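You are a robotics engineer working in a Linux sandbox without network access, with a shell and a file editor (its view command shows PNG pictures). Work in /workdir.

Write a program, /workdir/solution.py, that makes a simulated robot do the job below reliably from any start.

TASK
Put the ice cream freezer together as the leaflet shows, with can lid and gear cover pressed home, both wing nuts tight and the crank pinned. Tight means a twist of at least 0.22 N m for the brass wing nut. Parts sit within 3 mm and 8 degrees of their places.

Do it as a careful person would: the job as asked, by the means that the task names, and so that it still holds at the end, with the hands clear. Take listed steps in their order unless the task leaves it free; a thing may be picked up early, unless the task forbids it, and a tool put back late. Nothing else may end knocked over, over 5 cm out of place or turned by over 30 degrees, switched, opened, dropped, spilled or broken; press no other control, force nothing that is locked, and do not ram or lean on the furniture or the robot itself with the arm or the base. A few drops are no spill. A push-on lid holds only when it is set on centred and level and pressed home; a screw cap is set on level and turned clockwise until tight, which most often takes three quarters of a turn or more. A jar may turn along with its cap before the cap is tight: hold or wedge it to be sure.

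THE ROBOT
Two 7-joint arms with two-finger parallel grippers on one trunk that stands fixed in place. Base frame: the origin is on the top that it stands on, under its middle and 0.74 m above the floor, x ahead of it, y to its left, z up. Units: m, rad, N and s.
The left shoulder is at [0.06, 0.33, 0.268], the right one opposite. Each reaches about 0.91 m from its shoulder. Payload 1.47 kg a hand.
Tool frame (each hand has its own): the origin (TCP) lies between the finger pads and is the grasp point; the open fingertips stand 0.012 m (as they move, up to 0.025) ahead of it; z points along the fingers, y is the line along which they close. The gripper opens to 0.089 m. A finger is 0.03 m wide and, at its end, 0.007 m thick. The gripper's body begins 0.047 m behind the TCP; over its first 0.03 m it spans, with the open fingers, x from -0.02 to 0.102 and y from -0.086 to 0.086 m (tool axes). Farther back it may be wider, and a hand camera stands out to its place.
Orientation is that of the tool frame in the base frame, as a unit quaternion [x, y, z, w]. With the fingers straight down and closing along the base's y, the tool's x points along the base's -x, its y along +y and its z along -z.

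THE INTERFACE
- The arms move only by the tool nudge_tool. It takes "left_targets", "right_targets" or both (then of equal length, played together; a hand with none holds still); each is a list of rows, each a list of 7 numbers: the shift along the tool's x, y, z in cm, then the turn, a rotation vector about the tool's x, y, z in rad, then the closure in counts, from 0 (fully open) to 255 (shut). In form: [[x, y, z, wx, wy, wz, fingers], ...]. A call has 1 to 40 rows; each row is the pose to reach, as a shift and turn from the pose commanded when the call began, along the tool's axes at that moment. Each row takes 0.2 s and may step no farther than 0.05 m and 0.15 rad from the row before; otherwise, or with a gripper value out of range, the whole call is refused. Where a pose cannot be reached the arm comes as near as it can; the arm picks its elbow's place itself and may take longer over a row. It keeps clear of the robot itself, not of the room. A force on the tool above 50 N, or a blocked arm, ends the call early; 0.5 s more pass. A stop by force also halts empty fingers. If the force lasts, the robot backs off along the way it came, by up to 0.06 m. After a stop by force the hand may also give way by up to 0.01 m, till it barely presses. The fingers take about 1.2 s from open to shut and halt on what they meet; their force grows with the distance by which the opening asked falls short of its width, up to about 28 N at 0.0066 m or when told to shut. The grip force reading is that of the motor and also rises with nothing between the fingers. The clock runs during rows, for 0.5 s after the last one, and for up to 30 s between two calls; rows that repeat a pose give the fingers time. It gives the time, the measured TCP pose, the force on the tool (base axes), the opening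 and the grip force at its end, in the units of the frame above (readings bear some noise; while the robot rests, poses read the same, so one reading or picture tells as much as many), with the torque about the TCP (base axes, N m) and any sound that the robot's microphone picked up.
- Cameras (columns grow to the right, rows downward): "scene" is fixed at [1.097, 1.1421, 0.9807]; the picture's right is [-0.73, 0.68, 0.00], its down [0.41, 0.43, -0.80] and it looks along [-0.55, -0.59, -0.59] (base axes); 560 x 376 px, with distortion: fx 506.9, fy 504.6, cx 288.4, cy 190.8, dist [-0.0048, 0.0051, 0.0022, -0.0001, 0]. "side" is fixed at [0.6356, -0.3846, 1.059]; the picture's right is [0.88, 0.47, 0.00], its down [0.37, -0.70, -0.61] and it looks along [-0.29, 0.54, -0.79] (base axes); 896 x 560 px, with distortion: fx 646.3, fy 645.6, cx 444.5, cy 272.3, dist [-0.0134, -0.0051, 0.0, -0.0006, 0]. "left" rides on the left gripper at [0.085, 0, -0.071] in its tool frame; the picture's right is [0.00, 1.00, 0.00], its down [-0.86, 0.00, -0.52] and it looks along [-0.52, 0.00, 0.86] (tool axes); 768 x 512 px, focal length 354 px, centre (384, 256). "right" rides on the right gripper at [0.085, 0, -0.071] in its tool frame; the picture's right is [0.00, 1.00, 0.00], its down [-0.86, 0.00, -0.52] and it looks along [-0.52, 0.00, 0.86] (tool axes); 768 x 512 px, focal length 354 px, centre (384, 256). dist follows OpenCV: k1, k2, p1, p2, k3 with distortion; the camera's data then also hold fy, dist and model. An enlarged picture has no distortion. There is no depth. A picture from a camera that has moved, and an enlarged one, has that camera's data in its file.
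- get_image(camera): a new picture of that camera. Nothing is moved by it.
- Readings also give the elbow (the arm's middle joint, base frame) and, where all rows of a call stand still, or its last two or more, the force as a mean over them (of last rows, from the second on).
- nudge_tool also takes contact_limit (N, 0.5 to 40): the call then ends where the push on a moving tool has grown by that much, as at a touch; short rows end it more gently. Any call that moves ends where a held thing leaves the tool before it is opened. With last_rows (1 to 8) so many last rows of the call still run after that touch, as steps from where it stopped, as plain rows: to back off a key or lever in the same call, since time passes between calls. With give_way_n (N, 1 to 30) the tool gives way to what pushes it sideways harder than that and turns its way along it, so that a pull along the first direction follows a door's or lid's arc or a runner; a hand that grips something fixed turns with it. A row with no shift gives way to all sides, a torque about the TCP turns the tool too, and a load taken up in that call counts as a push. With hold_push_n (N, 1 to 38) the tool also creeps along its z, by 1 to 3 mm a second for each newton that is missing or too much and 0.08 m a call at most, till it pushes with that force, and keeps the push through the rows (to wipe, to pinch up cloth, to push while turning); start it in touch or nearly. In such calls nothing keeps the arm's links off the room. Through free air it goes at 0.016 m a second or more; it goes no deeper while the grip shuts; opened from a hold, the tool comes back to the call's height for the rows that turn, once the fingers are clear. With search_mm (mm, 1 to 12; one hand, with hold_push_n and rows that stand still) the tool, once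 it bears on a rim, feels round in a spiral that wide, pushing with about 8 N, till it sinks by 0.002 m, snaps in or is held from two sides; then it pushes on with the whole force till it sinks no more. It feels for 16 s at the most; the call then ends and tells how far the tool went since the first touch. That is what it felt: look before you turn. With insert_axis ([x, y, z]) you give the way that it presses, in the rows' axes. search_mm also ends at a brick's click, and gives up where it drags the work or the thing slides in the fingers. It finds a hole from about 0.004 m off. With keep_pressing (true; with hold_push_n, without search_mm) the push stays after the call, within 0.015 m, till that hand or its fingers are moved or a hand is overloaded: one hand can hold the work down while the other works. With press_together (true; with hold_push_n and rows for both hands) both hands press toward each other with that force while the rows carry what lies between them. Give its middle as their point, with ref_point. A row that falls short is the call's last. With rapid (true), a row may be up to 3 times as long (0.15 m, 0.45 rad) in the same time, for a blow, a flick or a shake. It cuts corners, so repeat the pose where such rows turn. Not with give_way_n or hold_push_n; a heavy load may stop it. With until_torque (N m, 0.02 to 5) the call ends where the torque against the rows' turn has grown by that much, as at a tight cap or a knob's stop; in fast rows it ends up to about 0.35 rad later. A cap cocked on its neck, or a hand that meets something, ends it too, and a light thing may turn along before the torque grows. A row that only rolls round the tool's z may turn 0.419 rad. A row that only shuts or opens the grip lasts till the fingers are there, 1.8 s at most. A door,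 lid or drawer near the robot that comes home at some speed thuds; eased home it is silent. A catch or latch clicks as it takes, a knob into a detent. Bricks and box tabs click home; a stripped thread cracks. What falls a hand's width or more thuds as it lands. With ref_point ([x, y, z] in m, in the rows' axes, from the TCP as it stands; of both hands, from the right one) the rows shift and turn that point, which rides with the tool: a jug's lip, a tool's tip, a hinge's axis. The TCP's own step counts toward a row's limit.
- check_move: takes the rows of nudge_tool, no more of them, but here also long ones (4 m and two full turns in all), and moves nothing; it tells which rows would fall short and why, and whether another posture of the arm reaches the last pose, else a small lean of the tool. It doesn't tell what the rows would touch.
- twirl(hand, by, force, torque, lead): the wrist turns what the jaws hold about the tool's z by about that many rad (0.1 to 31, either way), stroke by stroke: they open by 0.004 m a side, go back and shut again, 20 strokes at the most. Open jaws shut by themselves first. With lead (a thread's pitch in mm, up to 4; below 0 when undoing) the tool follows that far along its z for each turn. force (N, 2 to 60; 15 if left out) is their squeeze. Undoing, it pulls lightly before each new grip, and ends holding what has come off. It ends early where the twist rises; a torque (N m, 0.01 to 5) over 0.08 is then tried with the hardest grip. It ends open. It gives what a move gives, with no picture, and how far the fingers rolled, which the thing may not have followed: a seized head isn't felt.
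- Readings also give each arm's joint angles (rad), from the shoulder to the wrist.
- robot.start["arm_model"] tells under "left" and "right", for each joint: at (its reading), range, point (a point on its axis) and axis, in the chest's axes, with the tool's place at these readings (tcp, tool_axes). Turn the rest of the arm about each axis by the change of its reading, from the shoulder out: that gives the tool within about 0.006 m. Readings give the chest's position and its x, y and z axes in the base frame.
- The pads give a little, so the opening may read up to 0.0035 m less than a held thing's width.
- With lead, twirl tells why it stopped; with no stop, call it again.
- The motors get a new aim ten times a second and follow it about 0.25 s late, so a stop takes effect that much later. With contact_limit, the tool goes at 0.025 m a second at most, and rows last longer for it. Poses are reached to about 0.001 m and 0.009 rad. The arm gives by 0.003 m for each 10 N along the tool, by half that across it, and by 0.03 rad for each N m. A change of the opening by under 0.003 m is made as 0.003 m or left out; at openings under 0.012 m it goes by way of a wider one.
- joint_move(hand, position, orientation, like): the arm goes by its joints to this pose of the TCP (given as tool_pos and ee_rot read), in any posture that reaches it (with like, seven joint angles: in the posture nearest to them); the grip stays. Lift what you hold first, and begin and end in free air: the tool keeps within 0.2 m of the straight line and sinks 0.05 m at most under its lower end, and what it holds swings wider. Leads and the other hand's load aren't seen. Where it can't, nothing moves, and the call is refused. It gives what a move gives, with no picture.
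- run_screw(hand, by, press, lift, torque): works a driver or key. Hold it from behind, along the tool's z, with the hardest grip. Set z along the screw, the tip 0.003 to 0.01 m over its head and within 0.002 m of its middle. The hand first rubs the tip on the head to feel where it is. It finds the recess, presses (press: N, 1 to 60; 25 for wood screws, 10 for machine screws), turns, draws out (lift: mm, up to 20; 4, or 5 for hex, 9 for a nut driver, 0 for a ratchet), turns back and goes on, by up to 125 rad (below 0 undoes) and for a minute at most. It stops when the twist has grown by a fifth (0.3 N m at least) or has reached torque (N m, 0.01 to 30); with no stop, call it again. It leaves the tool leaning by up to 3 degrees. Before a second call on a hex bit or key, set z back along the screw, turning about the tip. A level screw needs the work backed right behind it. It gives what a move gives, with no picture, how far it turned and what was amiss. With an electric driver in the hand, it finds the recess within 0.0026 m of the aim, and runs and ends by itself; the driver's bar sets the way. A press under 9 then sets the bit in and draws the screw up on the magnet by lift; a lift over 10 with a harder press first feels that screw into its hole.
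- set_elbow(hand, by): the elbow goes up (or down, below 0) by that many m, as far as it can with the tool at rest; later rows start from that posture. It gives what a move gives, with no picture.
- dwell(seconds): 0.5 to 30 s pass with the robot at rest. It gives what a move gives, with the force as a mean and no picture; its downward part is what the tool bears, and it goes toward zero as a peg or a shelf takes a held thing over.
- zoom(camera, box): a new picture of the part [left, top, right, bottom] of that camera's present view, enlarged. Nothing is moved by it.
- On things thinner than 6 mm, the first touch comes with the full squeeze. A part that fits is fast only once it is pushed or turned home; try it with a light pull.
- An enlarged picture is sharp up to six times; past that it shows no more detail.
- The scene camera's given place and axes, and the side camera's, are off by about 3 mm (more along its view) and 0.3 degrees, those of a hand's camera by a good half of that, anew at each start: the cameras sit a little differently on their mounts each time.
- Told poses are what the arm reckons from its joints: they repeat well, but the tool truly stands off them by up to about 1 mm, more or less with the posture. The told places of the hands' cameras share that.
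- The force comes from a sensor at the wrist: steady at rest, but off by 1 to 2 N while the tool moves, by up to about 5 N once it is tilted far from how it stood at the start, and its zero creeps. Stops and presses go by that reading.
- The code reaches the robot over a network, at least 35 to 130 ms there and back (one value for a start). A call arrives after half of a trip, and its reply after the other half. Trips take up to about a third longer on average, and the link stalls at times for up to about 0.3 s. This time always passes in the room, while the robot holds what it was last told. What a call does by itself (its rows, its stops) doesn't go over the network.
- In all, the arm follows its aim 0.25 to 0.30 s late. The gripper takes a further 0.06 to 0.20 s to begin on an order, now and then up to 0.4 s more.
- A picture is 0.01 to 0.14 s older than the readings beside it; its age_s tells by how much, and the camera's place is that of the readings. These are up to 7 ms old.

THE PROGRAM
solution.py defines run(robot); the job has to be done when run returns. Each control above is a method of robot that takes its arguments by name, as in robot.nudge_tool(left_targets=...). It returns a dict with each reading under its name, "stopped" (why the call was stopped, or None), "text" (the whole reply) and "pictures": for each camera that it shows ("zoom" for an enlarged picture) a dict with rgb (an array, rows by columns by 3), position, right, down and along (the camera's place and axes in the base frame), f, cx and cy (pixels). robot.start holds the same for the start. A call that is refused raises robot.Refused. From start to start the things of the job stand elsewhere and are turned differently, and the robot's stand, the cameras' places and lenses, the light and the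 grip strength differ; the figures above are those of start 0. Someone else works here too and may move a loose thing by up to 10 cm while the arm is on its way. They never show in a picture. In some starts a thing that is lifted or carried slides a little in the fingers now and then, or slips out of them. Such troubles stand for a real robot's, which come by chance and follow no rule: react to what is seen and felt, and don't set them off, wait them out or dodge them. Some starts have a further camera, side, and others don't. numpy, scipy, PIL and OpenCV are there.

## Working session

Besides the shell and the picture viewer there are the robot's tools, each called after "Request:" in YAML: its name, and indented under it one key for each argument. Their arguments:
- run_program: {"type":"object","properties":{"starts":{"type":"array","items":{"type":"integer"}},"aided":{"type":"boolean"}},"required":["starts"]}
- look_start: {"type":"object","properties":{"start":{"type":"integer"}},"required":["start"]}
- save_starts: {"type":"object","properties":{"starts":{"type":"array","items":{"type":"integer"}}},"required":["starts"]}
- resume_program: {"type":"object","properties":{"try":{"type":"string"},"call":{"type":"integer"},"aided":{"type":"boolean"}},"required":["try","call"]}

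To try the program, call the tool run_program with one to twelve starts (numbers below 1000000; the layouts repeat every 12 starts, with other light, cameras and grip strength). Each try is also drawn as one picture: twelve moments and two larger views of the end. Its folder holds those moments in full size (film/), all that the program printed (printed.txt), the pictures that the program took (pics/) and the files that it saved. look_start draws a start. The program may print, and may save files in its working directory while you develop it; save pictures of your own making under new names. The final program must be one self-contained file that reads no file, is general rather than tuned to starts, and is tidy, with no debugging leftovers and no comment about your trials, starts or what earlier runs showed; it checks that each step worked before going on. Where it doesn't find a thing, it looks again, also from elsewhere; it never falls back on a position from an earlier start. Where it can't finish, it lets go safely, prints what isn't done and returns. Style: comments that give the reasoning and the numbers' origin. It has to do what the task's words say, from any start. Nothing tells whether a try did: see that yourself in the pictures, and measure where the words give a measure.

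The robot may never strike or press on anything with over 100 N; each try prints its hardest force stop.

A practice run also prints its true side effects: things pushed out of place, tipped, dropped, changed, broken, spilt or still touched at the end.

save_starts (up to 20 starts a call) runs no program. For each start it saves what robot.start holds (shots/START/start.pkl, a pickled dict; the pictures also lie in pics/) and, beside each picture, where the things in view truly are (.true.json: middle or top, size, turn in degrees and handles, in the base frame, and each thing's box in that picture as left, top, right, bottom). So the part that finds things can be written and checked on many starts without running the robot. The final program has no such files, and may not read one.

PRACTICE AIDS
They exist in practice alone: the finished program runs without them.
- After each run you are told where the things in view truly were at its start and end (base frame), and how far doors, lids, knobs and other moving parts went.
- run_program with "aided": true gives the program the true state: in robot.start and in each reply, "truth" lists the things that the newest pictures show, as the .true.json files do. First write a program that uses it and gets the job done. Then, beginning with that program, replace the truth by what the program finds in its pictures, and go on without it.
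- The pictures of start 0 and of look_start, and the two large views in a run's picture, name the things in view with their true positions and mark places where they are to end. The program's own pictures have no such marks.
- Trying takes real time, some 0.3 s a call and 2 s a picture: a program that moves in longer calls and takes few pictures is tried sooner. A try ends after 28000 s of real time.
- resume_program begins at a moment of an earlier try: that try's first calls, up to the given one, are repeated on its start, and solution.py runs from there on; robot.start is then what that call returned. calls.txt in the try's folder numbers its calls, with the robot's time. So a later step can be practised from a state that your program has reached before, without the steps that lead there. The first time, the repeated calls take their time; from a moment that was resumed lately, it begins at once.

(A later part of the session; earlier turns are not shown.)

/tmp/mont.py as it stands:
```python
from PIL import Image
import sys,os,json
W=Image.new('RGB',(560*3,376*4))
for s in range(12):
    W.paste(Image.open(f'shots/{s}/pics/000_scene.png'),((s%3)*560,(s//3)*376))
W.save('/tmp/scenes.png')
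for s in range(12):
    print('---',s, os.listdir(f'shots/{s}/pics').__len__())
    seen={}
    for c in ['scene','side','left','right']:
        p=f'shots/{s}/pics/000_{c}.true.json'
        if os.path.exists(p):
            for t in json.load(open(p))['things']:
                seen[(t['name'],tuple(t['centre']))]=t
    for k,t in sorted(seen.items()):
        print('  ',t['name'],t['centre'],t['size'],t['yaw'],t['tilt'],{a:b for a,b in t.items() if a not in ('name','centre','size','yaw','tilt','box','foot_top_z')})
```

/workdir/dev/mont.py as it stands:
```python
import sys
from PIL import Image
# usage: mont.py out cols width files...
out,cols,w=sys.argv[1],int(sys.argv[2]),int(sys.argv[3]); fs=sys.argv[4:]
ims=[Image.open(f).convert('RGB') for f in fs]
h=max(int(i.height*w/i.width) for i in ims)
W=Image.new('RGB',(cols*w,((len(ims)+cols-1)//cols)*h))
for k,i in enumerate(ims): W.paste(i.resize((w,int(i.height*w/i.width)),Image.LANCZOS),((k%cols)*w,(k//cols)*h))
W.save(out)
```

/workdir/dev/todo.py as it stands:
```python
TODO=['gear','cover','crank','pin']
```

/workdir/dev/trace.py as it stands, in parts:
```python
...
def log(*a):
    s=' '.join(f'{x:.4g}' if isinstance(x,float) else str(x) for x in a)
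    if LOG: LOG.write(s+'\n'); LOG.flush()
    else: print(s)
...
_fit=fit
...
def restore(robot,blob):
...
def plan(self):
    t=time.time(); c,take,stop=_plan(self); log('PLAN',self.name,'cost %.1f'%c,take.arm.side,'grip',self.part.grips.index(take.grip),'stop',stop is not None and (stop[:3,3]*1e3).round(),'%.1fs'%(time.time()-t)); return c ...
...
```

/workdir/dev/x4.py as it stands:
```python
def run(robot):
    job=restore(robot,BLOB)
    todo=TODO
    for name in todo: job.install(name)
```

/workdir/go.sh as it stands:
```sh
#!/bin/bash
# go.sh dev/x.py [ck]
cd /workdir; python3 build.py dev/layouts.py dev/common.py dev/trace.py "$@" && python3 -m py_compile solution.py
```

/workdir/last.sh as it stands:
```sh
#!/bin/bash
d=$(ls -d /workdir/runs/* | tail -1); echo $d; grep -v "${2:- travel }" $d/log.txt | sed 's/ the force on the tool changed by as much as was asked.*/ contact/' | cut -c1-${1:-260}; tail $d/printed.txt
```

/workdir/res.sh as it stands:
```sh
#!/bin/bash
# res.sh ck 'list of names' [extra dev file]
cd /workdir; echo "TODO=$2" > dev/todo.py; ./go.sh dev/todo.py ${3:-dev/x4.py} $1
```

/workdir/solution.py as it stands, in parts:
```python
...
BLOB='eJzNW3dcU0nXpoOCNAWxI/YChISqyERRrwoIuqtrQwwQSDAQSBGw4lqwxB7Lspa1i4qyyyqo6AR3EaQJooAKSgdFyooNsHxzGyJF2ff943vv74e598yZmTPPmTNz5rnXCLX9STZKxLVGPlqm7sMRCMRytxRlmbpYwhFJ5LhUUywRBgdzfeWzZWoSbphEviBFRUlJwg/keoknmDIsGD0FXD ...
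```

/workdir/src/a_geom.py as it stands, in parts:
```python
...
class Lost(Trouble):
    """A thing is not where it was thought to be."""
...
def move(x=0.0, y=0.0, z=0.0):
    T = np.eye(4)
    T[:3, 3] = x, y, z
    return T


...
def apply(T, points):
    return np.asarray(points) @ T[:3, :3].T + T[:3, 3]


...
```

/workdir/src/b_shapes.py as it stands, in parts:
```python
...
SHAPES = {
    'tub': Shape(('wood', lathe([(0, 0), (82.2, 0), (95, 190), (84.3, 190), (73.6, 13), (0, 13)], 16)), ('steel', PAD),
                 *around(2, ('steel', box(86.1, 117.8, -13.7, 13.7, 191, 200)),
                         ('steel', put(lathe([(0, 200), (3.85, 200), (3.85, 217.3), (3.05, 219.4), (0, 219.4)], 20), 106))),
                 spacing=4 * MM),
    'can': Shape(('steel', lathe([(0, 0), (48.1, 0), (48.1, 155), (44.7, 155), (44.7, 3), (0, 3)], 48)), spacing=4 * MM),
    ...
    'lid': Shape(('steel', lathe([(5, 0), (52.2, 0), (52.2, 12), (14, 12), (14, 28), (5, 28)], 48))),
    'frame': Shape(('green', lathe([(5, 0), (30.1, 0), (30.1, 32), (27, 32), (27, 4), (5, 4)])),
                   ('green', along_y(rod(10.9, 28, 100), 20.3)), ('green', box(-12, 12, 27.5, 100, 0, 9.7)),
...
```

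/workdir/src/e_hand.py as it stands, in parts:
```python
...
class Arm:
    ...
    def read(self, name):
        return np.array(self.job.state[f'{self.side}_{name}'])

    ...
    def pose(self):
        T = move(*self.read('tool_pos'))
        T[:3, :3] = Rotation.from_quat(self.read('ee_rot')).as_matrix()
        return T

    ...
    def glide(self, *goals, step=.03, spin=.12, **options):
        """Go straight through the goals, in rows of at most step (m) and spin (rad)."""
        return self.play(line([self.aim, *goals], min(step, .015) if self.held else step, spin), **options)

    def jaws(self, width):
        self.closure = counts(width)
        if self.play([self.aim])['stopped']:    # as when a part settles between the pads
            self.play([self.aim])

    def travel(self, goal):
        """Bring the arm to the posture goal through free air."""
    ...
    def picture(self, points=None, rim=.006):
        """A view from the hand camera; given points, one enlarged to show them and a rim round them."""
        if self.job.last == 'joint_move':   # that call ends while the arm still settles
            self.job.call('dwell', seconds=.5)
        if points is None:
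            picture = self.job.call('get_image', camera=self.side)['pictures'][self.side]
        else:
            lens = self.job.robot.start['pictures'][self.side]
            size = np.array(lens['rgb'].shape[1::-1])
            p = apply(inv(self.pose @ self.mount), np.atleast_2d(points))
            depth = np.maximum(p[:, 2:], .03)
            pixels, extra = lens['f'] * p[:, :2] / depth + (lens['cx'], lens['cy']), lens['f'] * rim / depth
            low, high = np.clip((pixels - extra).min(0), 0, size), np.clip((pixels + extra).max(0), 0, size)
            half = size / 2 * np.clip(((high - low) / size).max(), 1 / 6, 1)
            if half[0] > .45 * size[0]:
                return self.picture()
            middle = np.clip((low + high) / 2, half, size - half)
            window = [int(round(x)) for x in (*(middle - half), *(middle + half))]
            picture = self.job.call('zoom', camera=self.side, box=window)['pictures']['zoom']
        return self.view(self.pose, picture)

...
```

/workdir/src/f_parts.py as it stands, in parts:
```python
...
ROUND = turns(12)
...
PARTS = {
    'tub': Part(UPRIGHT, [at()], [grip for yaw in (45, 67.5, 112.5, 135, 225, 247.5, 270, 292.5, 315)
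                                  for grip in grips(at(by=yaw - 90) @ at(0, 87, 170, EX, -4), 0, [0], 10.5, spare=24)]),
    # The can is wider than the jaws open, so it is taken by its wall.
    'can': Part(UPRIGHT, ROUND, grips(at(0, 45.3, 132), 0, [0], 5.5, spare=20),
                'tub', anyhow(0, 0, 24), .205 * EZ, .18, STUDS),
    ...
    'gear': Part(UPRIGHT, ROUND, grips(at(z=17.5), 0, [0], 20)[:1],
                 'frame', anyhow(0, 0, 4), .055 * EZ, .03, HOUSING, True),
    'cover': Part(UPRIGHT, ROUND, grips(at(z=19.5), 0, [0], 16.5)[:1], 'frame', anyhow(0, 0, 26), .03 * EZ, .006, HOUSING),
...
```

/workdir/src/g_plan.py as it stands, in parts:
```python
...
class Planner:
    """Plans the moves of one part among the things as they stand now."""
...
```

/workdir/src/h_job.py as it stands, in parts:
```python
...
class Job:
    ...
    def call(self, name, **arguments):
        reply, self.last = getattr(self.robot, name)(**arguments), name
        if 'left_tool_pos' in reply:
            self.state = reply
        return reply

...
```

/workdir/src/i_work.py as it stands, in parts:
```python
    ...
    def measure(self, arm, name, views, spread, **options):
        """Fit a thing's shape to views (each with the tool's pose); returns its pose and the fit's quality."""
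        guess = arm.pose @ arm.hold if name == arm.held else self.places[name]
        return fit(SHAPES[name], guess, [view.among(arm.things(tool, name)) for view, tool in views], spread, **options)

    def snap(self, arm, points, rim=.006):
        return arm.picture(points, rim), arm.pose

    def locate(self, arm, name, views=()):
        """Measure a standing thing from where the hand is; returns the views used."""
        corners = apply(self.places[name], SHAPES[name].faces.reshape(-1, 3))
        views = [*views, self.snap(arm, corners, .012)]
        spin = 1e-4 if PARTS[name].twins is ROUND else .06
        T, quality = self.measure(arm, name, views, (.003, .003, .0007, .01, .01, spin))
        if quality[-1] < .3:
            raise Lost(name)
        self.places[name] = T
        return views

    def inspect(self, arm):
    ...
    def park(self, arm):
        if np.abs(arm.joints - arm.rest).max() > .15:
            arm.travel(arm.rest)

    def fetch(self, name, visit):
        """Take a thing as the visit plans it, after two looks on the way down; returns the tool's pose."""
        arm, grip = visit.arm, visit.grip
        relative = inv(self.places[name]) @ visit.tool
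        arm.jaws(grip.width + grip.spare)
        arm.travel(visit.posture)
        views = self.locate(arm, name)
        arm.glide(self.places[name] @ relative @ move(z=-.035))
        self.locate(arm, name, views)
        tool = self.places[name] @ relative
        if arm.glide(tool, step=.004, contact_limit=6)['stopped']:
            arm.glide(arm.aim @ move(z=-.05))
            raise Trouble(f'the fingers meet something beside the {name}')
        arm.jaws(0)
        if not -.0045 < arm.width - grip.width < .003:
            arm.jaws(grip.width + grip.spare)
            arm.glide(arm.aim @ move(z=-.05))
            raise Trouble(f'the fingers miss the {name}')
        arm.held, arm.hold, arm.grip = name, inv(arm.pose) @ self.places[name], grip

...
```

Request:
resume_program:
  try: "023_start7"
  call: 455

```text
start 7: the program crashed; ended at 986 s after 95 calls; force stops 0; side effects: ic gear is still touched; picture: runs/024_start7/film.png
truly, at the start (base frame, m): ice cream tub middle [0.27, 0.251, 0.11], turned 90.0 degrees; cream can middle [0.165, 0.066, 0.078], turned 6.0 degrees; ice cream dasher middle [0.377, 0.034, 0.032], turned -77.0 degrees; gear frame middle [0.266, 0.451, 0.016], turned 91.0 degrees; bevel gear middle [0.175, 0.64, 0.013], turned 49.0 degrees; freezer crank middle [0.401, 0.502, 0.013], turned 87.0 degrees; crank pin middle [0.473, 0.339, 0.02], turned -175.0 degrees; cream can lid middle [0.234, -0.084, 0.014], turned 75.0 degrees; brass wing nut middle [0.447, 0.209, 0.009], turned 6.0 degrees; brass wing nut middle [0.427, 0.262, 0.009], turned 28.0 degrees; gear cover middle [0.295, 0.648, 0.018], turned 112.0 degrees; leaflet middle [-0.011, 0.695, 0.133], turned 83.0 degrees
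truly, at the end (base frame, m): ice cream tub middle [0.275, 0.213, 0.11], turned 102.0 degrees; cream can middle [0.276, 0.212, 0.102], turned 47.0 degrees; ice cream dasher middle [0.276, 0.212, 0.131], turned 59.0 degrees; gear frame middle [0.264, 0.263, 0.216], turned 102.0 degrees; bevel gear middle [0.274, 0.212, 0.272], turned -121.0 degrees; freezer crank middle [0.401, 0.502, 0.013], turned 87.0 degrees; crank pin middle [0.473, 0.339, 0.02], turned -175.0 degrees; cream can lid middle [0.276, 0.212, 0.184], turned 124.0 degrees; brass wing nut middle [0.379, 0.234, 0.222], turned -75.0 degrees; brass wing nut middle [0.171, 0.189, 0.222], turned -33.0 degrees; gear cover middle [0.295, 0.648, 0.018], turned 112.0 degrees
the gear is not where it was
Traceback (most recent call last):
  File "solution.py", line 1907, in run
    for name in todo: job.install(name)
                      ~~~~~~~~~~~^^^^^^
  File "solution.py", line 1889, in install
    log('#### INSTALL',name); _install(self,name); b=PARTS[name].base
                              ~~~~~~~~^^^^^^^^^^^
  File "solution.py", line 1768, in install
    self.mount(next((arm for arm in self.arms if arm.held), None) or self.bring(name))
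    ~~~~~~~~~~^^^^^^^^^^^^^^^^^^^^^^^^^^^^^^^^^^^^^^^^^^^^^^^^^^^^^^^^^^^^^^^^^^^^^^^^
  File "solution.py", line 1755, in mount
    raise Trouble(f'the {name} does not go in')
<run_path>.Trouble: the gear does not go in
```

```bash
cd /workdir; ./last.sh 200 'jaws' | head -70; ls runs/024_start7
```

```text
/workdir/runs/024_start7
#### INSTALL gear
PLAN gear cost 3.9 left grip 0 stop False 0.9s
456 t=845.5 travel r [507.  -96.3 588.8] F [-0.1  0.3  1.3] M [-0.04  0.06 -0.02] w=56.0  
457 t=847.9 travel r [ 380.3 -528.7  661.7] F [-0.1  0.   1. ] M [0.03 0.03 0.  ] w=56.0  
458 t=850.5 travel r [ 458.7 -561.1  456. ] F [ 0.  -0.1  0.7] M [0.03 0.03 0.01] w=56.0  
460 t=855.1 travel l [175.8 637.2 112.4] F [ 0.2 -0.1  1. ] M [ 0.02  0.03 -0.01] w=36.4  
  fit#1 locate gear n=1 q=[0.68] d= [-1.1   2.67  0.55] r= [-0.11  0.14 -0.  ]
463 t=857.4 fetch l [174.7 640.6  78. ] F [-0.2 -0.2  1. ] M [ 0.04 -0.03 -0.02] w=36.4  
  fit#2 locate gear n=2 q=[0.66 0.73] d= [0.07 0.14 0.48] r= [-0.08  0.01 -0.  ]
465 t=860.0 fetch l [174.7 640.8  43.7] F [-0.2 -0.3  1.2] M [ 0.05 -0.02 -0.02] w=36.4 {'contact_limit': 6} 
467 t=863.0 lift l [174.4 640.6  84. ] F [-0.1 -0.2 -0.1] M [ 0.03  0.   -0.02] w=19.6  
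  fit#3 inspect gear n=1 q=[0.76] d= [ 0.08 -0.21  0.28] r= [ 0.05 -0.11 -0.01]
  fit#4 inspect gear n=1 q=[0.77] d= [ 0.08 -0.2   0.29] r= [ 0.05 -0.12 -0.01]
469 t=867.6 travel l [298.9 570.  149.9] F [-0.1 -0.2 -0.2] M [ 0.03  0.   -0.01] w=19.6  
470 t=868.5 travel l [299.  570.2 150. ] F [-0.1  0.1 -0.1] M [ 0.01 -0.01 -0.02] w=19.6  
471 t=870.9 travel l [366.3 447.5 220.2] F [ 0.   0.  -0.2] M [ 0.01  0.02 -0.02] w=19.6  
472 t=871.9 travel l [367.  447.7 220.2] F [-0.2 -0.2 -0.3] M [ 0.04 -0.02 -0.02] w=19.6  
473 t=873.3 travel l [373.  380.3 255.8] F [-0.2 -0.2  0.9] M [ 0.04 -0.03 -0.02] w=0.0  heard: thud | stopped in row 5 (left hand): the held thing left the tool; the commanded pose is now the measure
PRINT the gear is not where it was
474 t=876.4 travel l [373.  344.3 269.7] F [-0.3  0.3  0.8] M [-0.08 -0.02 -0.03] w=0.0  
477 t=880.6 travel l [309.9 379.4 287.3] F [-0.1  0.   0.9] M [ 0.02 -0.04 -0.02] w=88.8  
  detect gear 2 True [375. 395.  13.] 0.2s
PLAN gear cost 3.4 left grip 0 stop False 0.8s
481 t=886.1 travel l [374.5 394.2 112.8] F [ 0.1 -0.1  1.1] M [ 0.02  0.01 -0.01] w=36.8  
  fit#5 locate gear n=1 q=[0.69] d= [-1.22 -0.15  0.67] r= [-0.08 -0.3  -0.  ]
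484 t=888.3 fetch l [373.1 394.4  78.1] F [ 0.  -0.2  1. ] M [ 0.04  0.02 -0.02] w=36.8  
  fit#6 locate gear n=2 q=[0.7  0.17] d= [-0.03  0.02  0.08] r= [-0.01 -0.06  0.  ]
486 t=889.5 bring l [372.4 394.4 118. ] F [-0.2 -0.1  0.8] M [ 0.02 -0.02 -0.02] w=36.8  
487 t=891.2 travel l [373.7 358.8 270. ] F [ 0.  -0.2  0.8] M [-0.05 -0.01 -0.03] w=36.8  
490 t=895.0 travel l [310.8 394.2 287.1] F [-0.2  0.1  1. ] M [ 0.   -0.07 -0.01] w=88.8  
  detect gear 2 True [374. 394.  13.] 0.2s
PLAN gear cost 3.3 left grip 0 stop False 0.9s
494 t=900.3 travel l [374.2 394.5 112.5] F [0.2 0.  1.3] M [ 0.01  0.04 -0.02] w=35.6  
  fit#7 locate gear n=1 q=[0.7] d= [-0.82 -0.02  0.67] r= [-0.08 -0.2   0.  ]
497 t=902.5 fetch l [372.9 394.8  78.1] F [ 0.  -0.3  0.9] M [ 0.05  0.03 -0.02] w=35.6  
  fit#8 locate gear n=2 q=[0.28 0.76] d= [-0.38 -0.08 -0.1 ] r= [-0.02 -0.14  0.  ]
499 t=905.2 fetch l [372.8 394.6  42.5] F [ 0.  -0.1  1. ] M [ 0.03  0.02 -0.01] w=35.6 {'contact_limit': 6} 
501 t=908.1 lift l [372.6 393.8  83.1] F [-0.3 -0.4 -0.4] M [ 0.05 -0.03 -0.02] w=19.6  
  fit#9 inspect gear n=1 q=[0.74] d= [-0.12 -0.01 -0.26] r= [ 0.05 -0.1  -0.01]
  fit#10 inspect gear n=1 q=[0.75] d= [-0.09 -0.02 -0.29] r= [ 0.01 -0.14 -0.  ]
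503 t=915.6 travel l [435.3 296.  247. ] F [ 0.1  0.2 -0.3] M [-0.04  0.04 -0.03] w=19.6  
504 t=916.5 travel l [435.3 296.  246.6] F [ 0.1 -0.3 -0.2] M [ 0.06  0.03 -0.01] w=19.6  
505 t=918.7 travel l [408.6 233.9 368.6] F [ 0.  -0.2 -0.2] M [ 0.04  0.02 -0.02] w=19.6  
506 t=919.6 travel l [408.8 233.9 368.3] F [ 0.  -0.3 -0.1] M [ 0.05  0.01 -0.02] w=19.6  
507 t=921.6 travel l [347.  205.8 468.6] F [-0.1 -0.3 -0.4] M [ 0.05  0.   -0.03] w=19.6  
508 t=922.6 travel l [347.3 206.2 468.8] F [ 0.  -0.3 -0.1] M [ 0.05  0.01 -0.02] w=19.6  
509 t=924.4 travel l [276.3 211.5 541.3] F [ 0.3 -0.3 -0.2] M [ 0.06  0.05 -0.03] w=19.6  
510 t=925.2 travel l [276.4 211.5 541.6] F [ 0.2 -0.3 -0.1] M [ 0.06  0.06 -0.02] w=19.6  
511 t=929.0 travel l [276.6 211.7 302.2] F [-0.1 -0.3  0.2] M [ 0.04 -0.01  0.  ] w=19.6  
512 t=929.9 travel l [276.6 211.7 302.4] F [-0.2 -0.4  0.1] M [ 0.06 -0.02 -0.01] w=19.6  
513 t=931.4 sight l [236.2 171.1 301.7] F [ 0.  -0.1 -0.1] M [ 0.03  0.02 -0.01] w=19.6  
516 t=933.3 sight l [316.9 131.2 302.3] F [-0.2 -0.2  0.3] M [ 0.04 -0.03 -0.03] w=19.6  
519 t=935.4 sight l [275.9 211.  301.8] F [ 0.1 -0.2 -0.3] M [ 0.04  0.01 -0.02] w=19.6  
  fit#11 sight frame n=4 q=[0.74 0.03 0.33 0.14] d= [-1.26  0.29  0.11] r= [-0.05 -0.14  0.54]
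  fit#12 line_up dasher n=4 q=[0.08 0.48 0.53 0.5 ] d= [-0.08  0.   -0.24] r= [-0.06 -0.23 -0.02]
520 t=937.1 insert l [276.3 212.  289. ] F [-0.2 -0.2  0. ] M [ 0.04 -0.01 -0.01] w=19.6  
  fit#13 inspect gear n=1 q=[0.74] d= [ 0.01  0.   -0.01] r= [ 0.05  0.24 -0.  ]
  fit#14 inspect gear n=1 q=[0.73] d= [-0.02  0.01  0.01] r= [ 0.06  0.31 -0.01]
522 t=938.7 insert l [276.1 211.9 281.3] F [ 0.1 -0.4  0.1] M [ 0.03  0.03 -0.01] w=19.6  
523 t=944.7 insert l [275.5 211.7 253.7] F [0.2 0.3 1.3] M [ 0.04 -0.01 -0.03] w=19.6 {'contact_limit': 5} stopped in row 27 (left hand): contact
SHORT gear 6.464 lean [1.5 0.6 0. ]
524 t=947.9 mount l [275.4 211.5 302.1] F [-0.2  0.   0. ] M [ 0.   -0.01 -0.02] w=19.6  
525 t=949.1 travel l [275.2 211.6 302. ] F [-0.1 -0.2 -0.2] M [ 0.02 -0.01 -0.02] w=19.6  
526 t=950.7 sight l [234.  171.4 302.1] F [-0.1 -0.1  0.2] M [ 0.01  0.   -0.04] w=19.6  
529 t=952.6 sight l [315.1 131.5 302.2] F [-0.1  0.  -0.1] M [ 0.01 -0.01 -0.01] w=19.6  
532 t=954.5 sight l [274.2 211.9 301.8] F [-0.3 -0.3  0. ] M [ 0.05 -0.04 -0.03] w=19.6  
  fit#15 sight frame n=4 q=[0.76 0.12 0.28 0.21] d= [ 0.68 -0.1   0.51] r= [-0.04 -0.03 -0.01]
  fit#16 line_up dasher n=4 q=[0.44 0.53 0.54 0.42] d= [-0.05 -0.09 -0.33] r= [-0.05 -0.04  0.01]
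533 t=956.1 insert l [275.2 212.2 289.4] F [-0.3 -0.1  0.3] M [ 0.03 -0.04 -0.01] w=19.6  
calls.txt
det479_gear.pkl
det492_gear.pkl
f001.pkl
f001_gear.jpg
f002.pkl
f002_gear.jpg
f003.pkl
f003_gear.jpg
f004.pkl
f004_gear.jpg
f005.pkl
f005_gear.jpg
f006.pkl
f006_gear.jpg
f007.pkl
f007_gear.jpg
f008.pkl
f008_gear.jpg
f009.pkl
f009_gear.jpg
f010.pkl
f010_gear.jpg
f011.pkl
f011_frame.jpg
f012.pkl
f012_dasher.jpg
f013.pkl
f013_gear.jpg
f014.pkl
f014_gear.jpg
f015.pkl
f015_frame.jpg
f016.pkl
f016_dasher.jpg
f017.pkl
f017_gear.jpg
f018.pkl
f018_gear.jpg
f019.pkl
f019_frame.jpg
f020.pkl
f020_dasher.jpg
f021.pkl
f021_gear.jpg
f022.pkl
f022_gear.jpg
film
film.png
log.txt
pics
printed.txt
solution.py
```

```bash
cd /workdir; d=runs/024_start7; grep -E "SHORT|insert" $d/log.txt | cut -c1-150; python3 dev/mont.py /tmp/m.jpg 1 1400 $d/f006_gear.jpg $d/f011_frame.jpg
```

```text
520 t=937.1 insert l [276.3 212.  289. ] F [-0.2 -0.2  0. ] M [ 0.04 -0.01 -0.01] w=19.6  
522 t=938.7 insert l [276.1 211.9 281.3] F [ 0.1 -0.4  0.1] M [ 0.03  0.03 -0.01] w=19.6  
523 t=944.7 insert l [275.5 211.7 253.7] F [0.2 0.3 1.3] M [ 0.04 -0.01 -0.03] w=19.6 {'contact_limit': 5} stopped in row 27 (left hand): the force on
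SHORT gear 6.464 lean [1.5 0.6 0. ]
533 t=956.1 insert l [275.2 212.2 289.4] F [-0.3 -0.1  0.3] M [ 0.03 -0.04 -0.01] w=19.6  
535 t=957.6 insert l [275.6 211.9 281.7] F [-0.2 -0.1  0.2] M [ 0.01 -0.01 -0.03] w=19.6  
536 t=963.8 insert l [275.5 211.8 253.7] F [-0.1 -0.2  1.5] M [ 0.02  0.   -0.02] w=19.6 {'contact_limit': 5} stopped in row 28 (left hand): the force
SHORT gear 5.962 lean [0.6 0.8 0. ]
546 t=975.2 insert l [275.1 212.9 288.6] F [-0.1 -0.2  0.2] M [ 0.04 -0.01 -0.01] w=19.6  
548 t=976.8 insert l [275.4 212.4 281.1] F [ 0.  -0.1  0.1] M [ 0.02  0.02 -0.02] w=19.6  
549 t=982.9 insert l [275.3 212.2 253.4] F [0.1 0.  1.3] M [ 0.04  0.03 -0.02] w=19.6 {'contact_limit': 5} stopped in row 28 (left hand): the force on
SHORT gear 6.131 lean [0.5 0.5 0. ]
```

View /tmp/m.jpg

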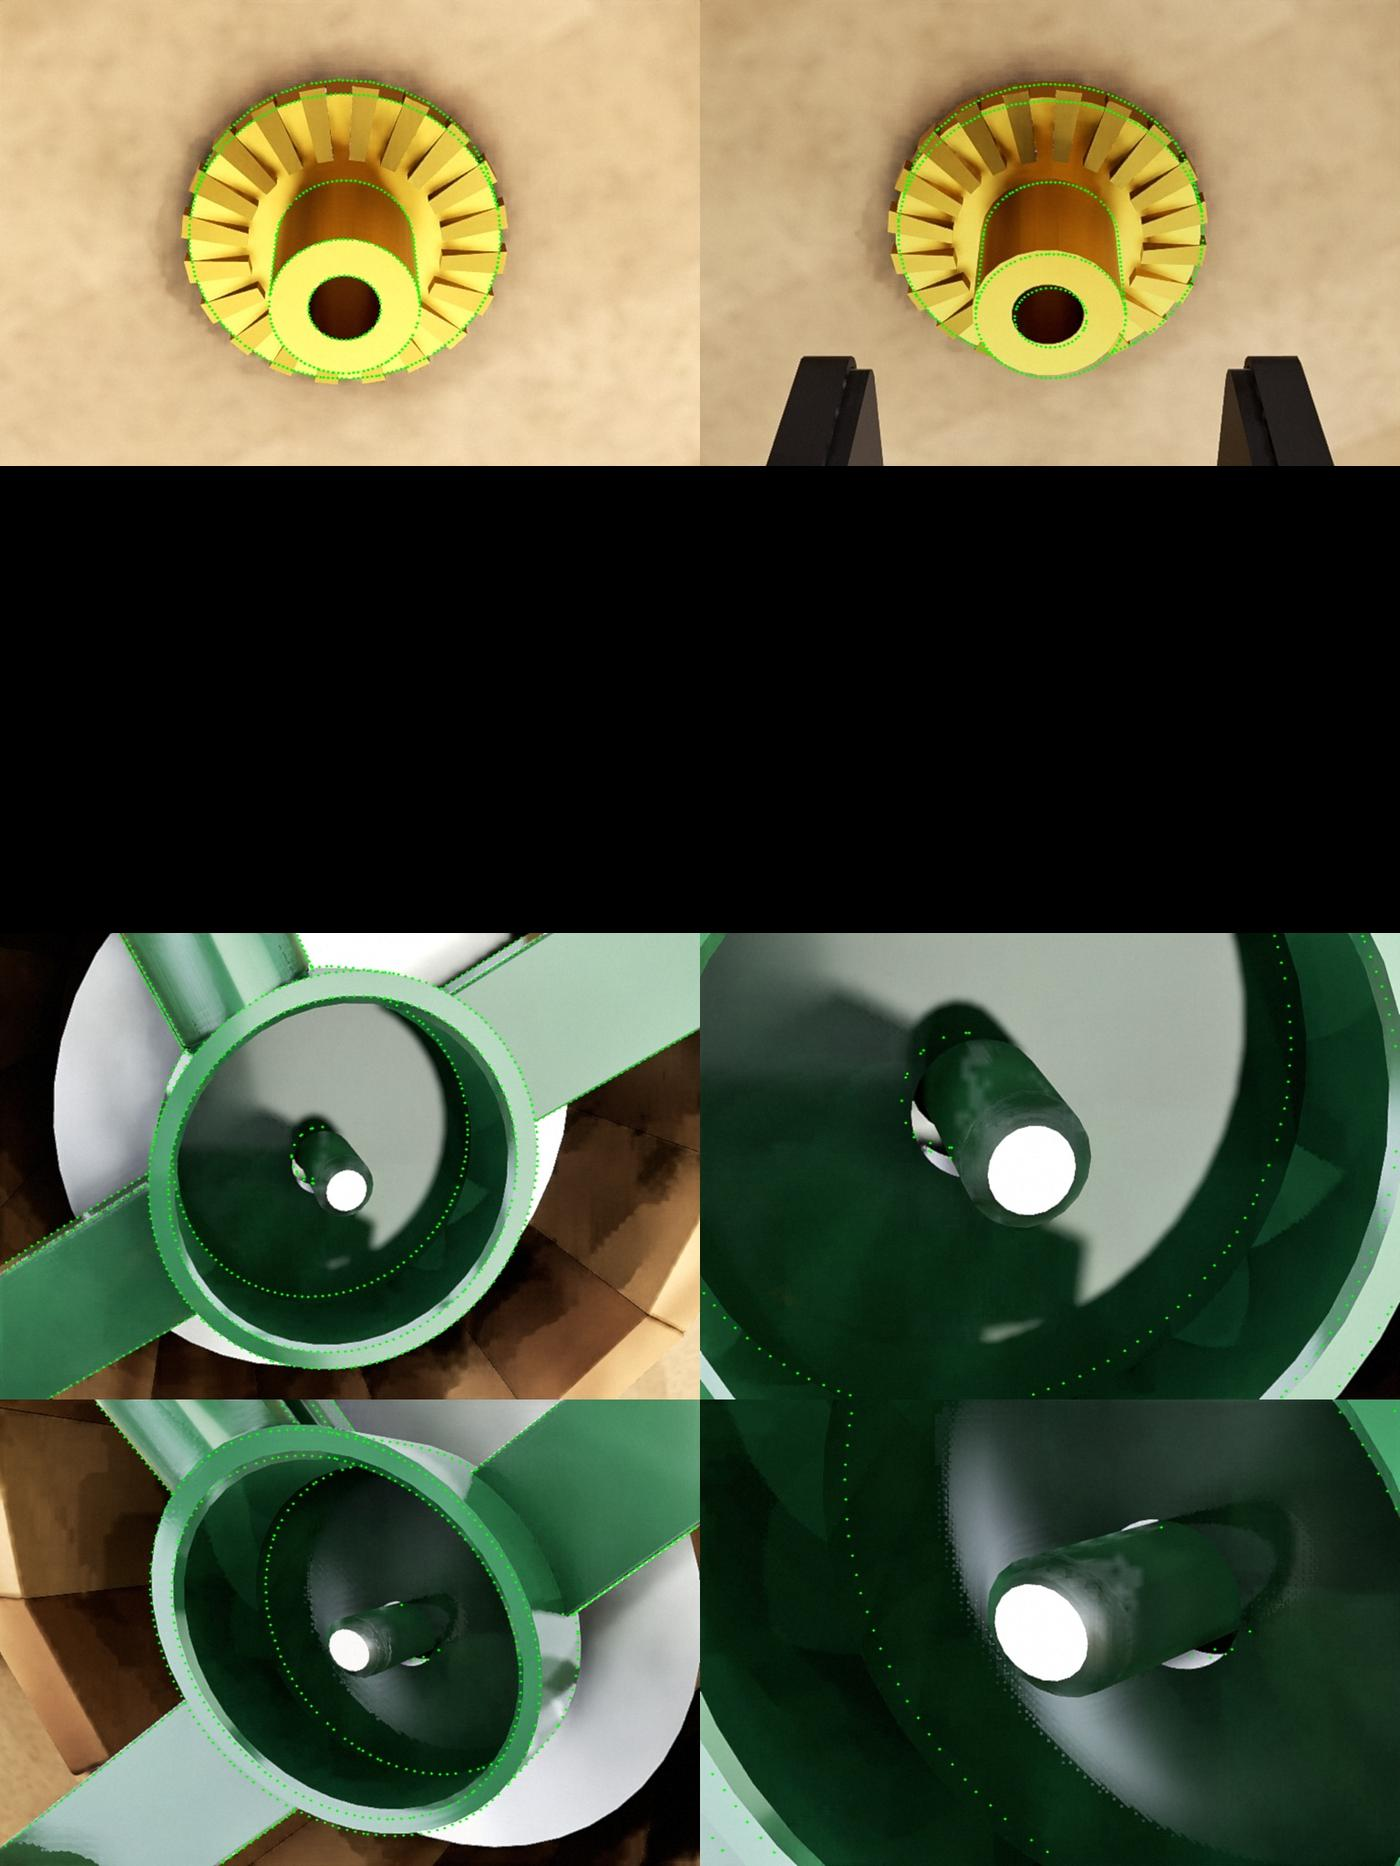

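```bash
cd /workdir; sed -i 's/(27, 32), (27, 4), (5, 4)/(27, 32), (27, 9.7), (5, 9.7)/' src/b_shapes.py; sed -i "s/'frame', anyhow(0, 0, 4), .055 \* EZ, .03, HOUSING/'frame', anyhow(0, 0, 10), .05 * EZ, .024, HOUSING/" src/f_parts.py
cat > dev/x5.py <<'E'
def run(robot):
    job=restore(robot,BLOB); name='gear'
    _,take,stop=Planner(job,name).plan(); arm=take.arm; job.park(arm.other); arm.jaws(.036); arm.travel(take.posture); job.locate(arm,name); T0=job.places[name]; start=arm.aim
    for d in [(0,0,-.035),(0,0,0),(.02,0,-.02),(0,.03,-.02),(0,0,-.035),(0,0,0)]:
        arm.glide(move(*d)@start)
        for k in range(3):
            v=job.snap(arm,apply(T0,SHAPES[name].faces.reshape(-1,3)),.012)
            T,q=_fit(SHAPES[name],T0,[v[0]],(.003,.003,.0007,.01,.01,1e-4)); log('   ',k,(arm.pose[:3,3]*1e3).round(1),'gear',(T[:3,3]*1e3).round(2),q.round(2))
            job.call('dwell',seconds=.5)
E
./res.sh runs/023_start7/ck_afternut2.pkl "[]" dev/x5.py
```

```text
resume at call 455
```

Request:
resume_program:
  try: "023_start7"
  call: 455

```text
start 7: the program ran to its end; ended at 884 s after 49 calls; force stops 0; side effects: none; picture: runs/025_start7/film.png
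truly, at the start (base frame, m): ice cream tub middle [0.27, 0.251, 0.11], turned 90.0 degrees; cream can middle [0.165, 0.066, 0.078], turned 6.0 degrees; ice cream dasher middle [0.377, 0.034, 0.032], turned -77.0 degrees; gear frame middle [0.266, 0.451, 0.016], turned 91.0 degrees; bevel gear middle [0.175, 0.64, 0.013], turned 49.0 degrees; freezer crank middle [0.401, 0.502, 0.013], turned 87.0 degrees; crank pin middle [0.473, 0.339, 0.02], turned -175.0 degrees; cream can lid middle [0.234, -0.084, 0.014], turned 75.0 degrees; brass wing nut middle [0.447, 0.209, 0.009], turned 6.0 degrees; brass wing nut middle [0.427, 0.262, 0.009], turned 28.0 degrees; gear cover middle [0.295, 0.648, 0.018], turned 112.0 degrees; leaflet middle [-0.011, 0.695, 0.133], turned 83.0 degrees
truly, at the end (base frame, m): ice cream tub middle [0.275, 0.213, 0.11], turned 102.0 degrees; cream can middle [0.276, 0.212, 0.102], turned 47.0 degrees; ice cream dasher middle [0.276, 0.212, 0.131], turned 59.0 degrees; gear frame middle [0.264, 0.263, 0.216], turned 102.0 degrees; bevel gear middle [0.175, 0.64, 0.013], turned 49.0 degrees; freezer crank middle [0.401, 0.502, 0.013], turned 87.0 degrees; crank pin middle [0.473, 0.339, 0.02], turned -175.0 degrees; cream can lid middle [0.276, 0.212, 0.184], turned 124.0 degrees; brass wing nut middle [0.379, 0.234, 0.222], turned -75.0 degrees; brass wing nut middle [0.171, 0.189, 0.222], turned -33.0 degrees; gear cover middle [0.295, 0.648, 0.018], turned 112.0 degrees; leaflet middle [-0.011, 0.695, 0.133], turned 83.0 degrees; pin block middle [0.382, 0.57, 0.014], turned 90.0 degrees
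```

```bash
cd /workdir; ./last.sh 120 | head -40
```

```text
/workdir/runs/025_start7
PLAN gear cost 3.9 left grip 0 stop False 0.9s
459 t=852.5 jaws l [200.6 797.9 357.8] F [ 0.  -0.2  0.9] M [ 0.04  0.02 -0.01] w=36.4  
  fit#1 locate gear n=1 q=[0.68] d= [-1.2   2.67  0.55] r= [-0.11  0.14  0.  ]
463 t=857.4 run l [175.6 637.4  77.7] F [-0.2 -0.3  0.9] M [ 0.04 -0.02 -0.02] w=36.4  
    0 [175.6 637.4  77.7] gear [175.11 639.72   0.57] [0.74]
    1 [175.5 637.4  78. ] gear [175.02 640.29   0.77] [0.73]
    2 [175.5 637.4  78. ] gear [175.03 640.29   0.79] [0.73]
470 t=862.0 run l [175.2 637.5 113.2] F [0.  0.  0.7] M [ 0.02  0.01 -0.02] w=36.4  
    0 [175.2 637.5 113.2] gear [174.94 640.67   0.94] [0.65]
    1 [175.3 637.5 112.8] gear [174.67 640.5    0.83] [0.68]
    2 [175.3 637.5 112.9] gear [174.64 640.48   0.86] [0.65]
477 t=866.5 run l [196.4 638.   92.6] F [-0.3 -0.1  0.9] M [ 0.   -0.03 -0.01] w=36.4  
    0 [196.4 638.   92.6] gear [175.33 640.21   0.66] [0.75]
    1 [196.1 637.9  92.8] gear [175.14 640.46   0.84] [0.75]
    2 [196.1 637.9  92.7] gear [175.17 640.49   0.79] [0.74]
484 t=871.1 run l [176.  667.7  92.6] F [-0.1 -0.2  1.1] M [ 0.03 -0.01 -0.01] w=36.4  
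    0 [176.  667.7  92.6] gear [174.82 640.31   0.56] [0.76]
    1 [176.1 667.8  92.5] gear [174.93 640.43   0.56] [0.75]
    2 [176.1 667.8  92.5] gear [174.9  640.4    0.54] [0.75]
491 t=875.6 run l [176.3 637.7  77.6] F [-0.1  0.   1. ] M [ 0.01 -0.01 -0.02] w=36.4  
    0 [176.3 637.7  77.6] gear [175.02 640.18   0.51] [0.73]
    1 [176.2 637.8  77.5] gear [174.96 640.58   0.69] [0.73]
    2 [176.2 637.8  77.5] gear [174.96 640.6    0.71] [0.73]
498 t=880.3 run l [175.5 638.4 113.1] F [-0.2 -0.1  0.8] M [ 0.02 -0.03 -0.02] w=36.4  
    0 [175.5 638.4 113.1] gear [174.85 640.96   0.73] [0.69]
    1 [175.5 638.4 112.7] gear [174.83 640.78   0.65] [0.67]
    2 [175.5 638.4 112.7] gear [174.82 640.76   0.62] [0.68]
```

```bash
cd /workdir; python3 - <<'E'
p='src/e_hand.py'; s=open(p).read()
s=s.replace('''        if self.job.last == 'joint_move':   # that call ends while the arm still settles
            self.job.call('dwell', seconds=.5)
''','')
open(p,'w').write(s)
p='src/i_work.py'; s=open(p).read()
s=s.replace('''        return arm.picture(points, rim), arm.pose
''','''        """A view for measuring, with the tool's pose. After a move the arm settles by another half mm."""
        if self.last in ('joint_move', 'nudge_tool'):
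            self.call('dwell', seconds=.5)
        return arm.picture(points, rim), arm.pose
''')
s=s.replace('''    def locate(self, arm, name, views=()):
        """Measure a standing thing from where the hand is; returns the views used."""
        corners = apply(self.places[name], SHAPES[name].faces.reshape(-1, 3))
        views = [*views, self.snap(arm, corners, .012)]
        spin = 1e-4 if PARTS[name].twins is ROUND else .06
        T, quality = self.measure(arm, name, views, (.003, .003, .0007, .01, .01, spin))
        if quality[-1] < .3:
            raise Lost(name)
        self.places[name] = T
        return views
''','''    def locate(self, arm, name):
        """Measure a standing thing from where the hand is."""
        view = self.snap(arm, apply(self.places[name], SHAPES[name].faces.reshape(-1, 3)), .012)
        spin = 1e-4 if PARTS[name].twins is ROUND else .06
        T, quality = self.measure(arm, name, [view], (.003, .003, .0007, .01, .01, spin))
        if quality[0] < .3:
            raise Lost(name)
        self.places[name] = T
''')
s=s.replace("views = self.locate(arm, name)","self.locate(arm, name)").replace("self.locate(arm, name, views)","self.locate(arm, name)")
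open(p,'w').write(s)
E
./res.sh runs/023_start7/ck_afternut2.pkl "['gear','cover','crank','pin']"
```

```text
resume at call 455
```

Request:
resume_program:
  try: "023_start7"
  call: 455

```text
start 7: the program crashed; ended at 1149 s after 221 calls; force stops 0; side effects: ic crank is still touched; picture: runs/026_start7/film.png
truly, at the start (base frame, m): ice cream tub middle [0.27, 0.251, 0.11], turned 90.0 degrees; cream can middle [0.165, 0.066, 0.078], turned 6.0 degrees; ice cream dasher middle [0.377, 0.034, 0.032], turned -77.0 degrees; gear frame middle [0.266, 0.451, 0.016], turned 91.0 degrees; bevel gear middle [0.175, 0.64, 0.013], turned 49.0 degrees; freezer crank middle [0.401, 0.502, 0.013], turned 87.0 degrees; crank pin middle [0.473, 0.339, 0.02], turned -175.0 degrees; cream can lid middle [0.234, -0.084, 0.014], turned 75.0 degrees; brass wing nut middle [0.447, 0.209, 0.009], turned 6.0 degrees; brass wing nut middle [0.427, 0.262, 0.009], turned 28.0 degrees; gear cover middle [0.295, 0.648, 0.018], turned 112.0 degrees; leaflet middle [-0.011, 0.695, 0.133], turned 83.0 degrees
truly, at the end (base frame, m): ice cream tub middle [0.275, 0.213, 0.11], turned 102.0 degrees; cream can middle [0.276, 0.212, 0.102], turned 47.0 degrees; ice cream dasher middle [0.275, 0.212, 0.131], turned 59.0 degrees; gear frame middle [0.264, 0.263, 0.216], turned 102.0 degrees; freezer crank middle [0.235, 0.398, 0.18], turned 102.0 degrees; crank pin middle [0.473, 0.339, 0.02], turned -175.0 degrees; cream can lid middle [0.276, 0.212, 0.184], turned 124.0 degrees; brass wing nut middle [0.379, 0.234, 0.222], turned -75.0 degrees; brass wing nut middle [0.171, 0.189, 0.222], turned -33.0 degrees; gear cover middle [0.275, 0.212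, 0.244], turned 31.0 degrees; pin block middle [0.382, 0.57, 0.014], turned 90.0 degrees; leaflet middle [-0.011, 0.695, 0.133], turned 83.0 degrees
Traceback (most recent call last):
  File "solution.py", line 1906, in run
    for name in todo: job.install(name)
                      ~~~~~~~~~~~^^^^^^
  File "solution.py", line 1888, in install
    log('#### INSTALL',name); _install(self,name); b=PARTS[name].base
                              ~~~~~~~~^^^^^^^^^^^
  File "solution.py", line 1767, in install
    self.mount(next((arm for arm in self.arms if arm.held), None) or self.bring(name))
    ~~~~~~~~~~^^^^^^^^^^^^^^^^^^^^^^^^^^^^^^^^^^^^^^^^^^^^^^^^^^^^^^^^^^^^^^^^^^^^^^^^
  File "solution.py", line 1754, in mount
    raise Trouble(f'the {name} does not go in')
<run_path>.Trouble: the crank does not go in
```

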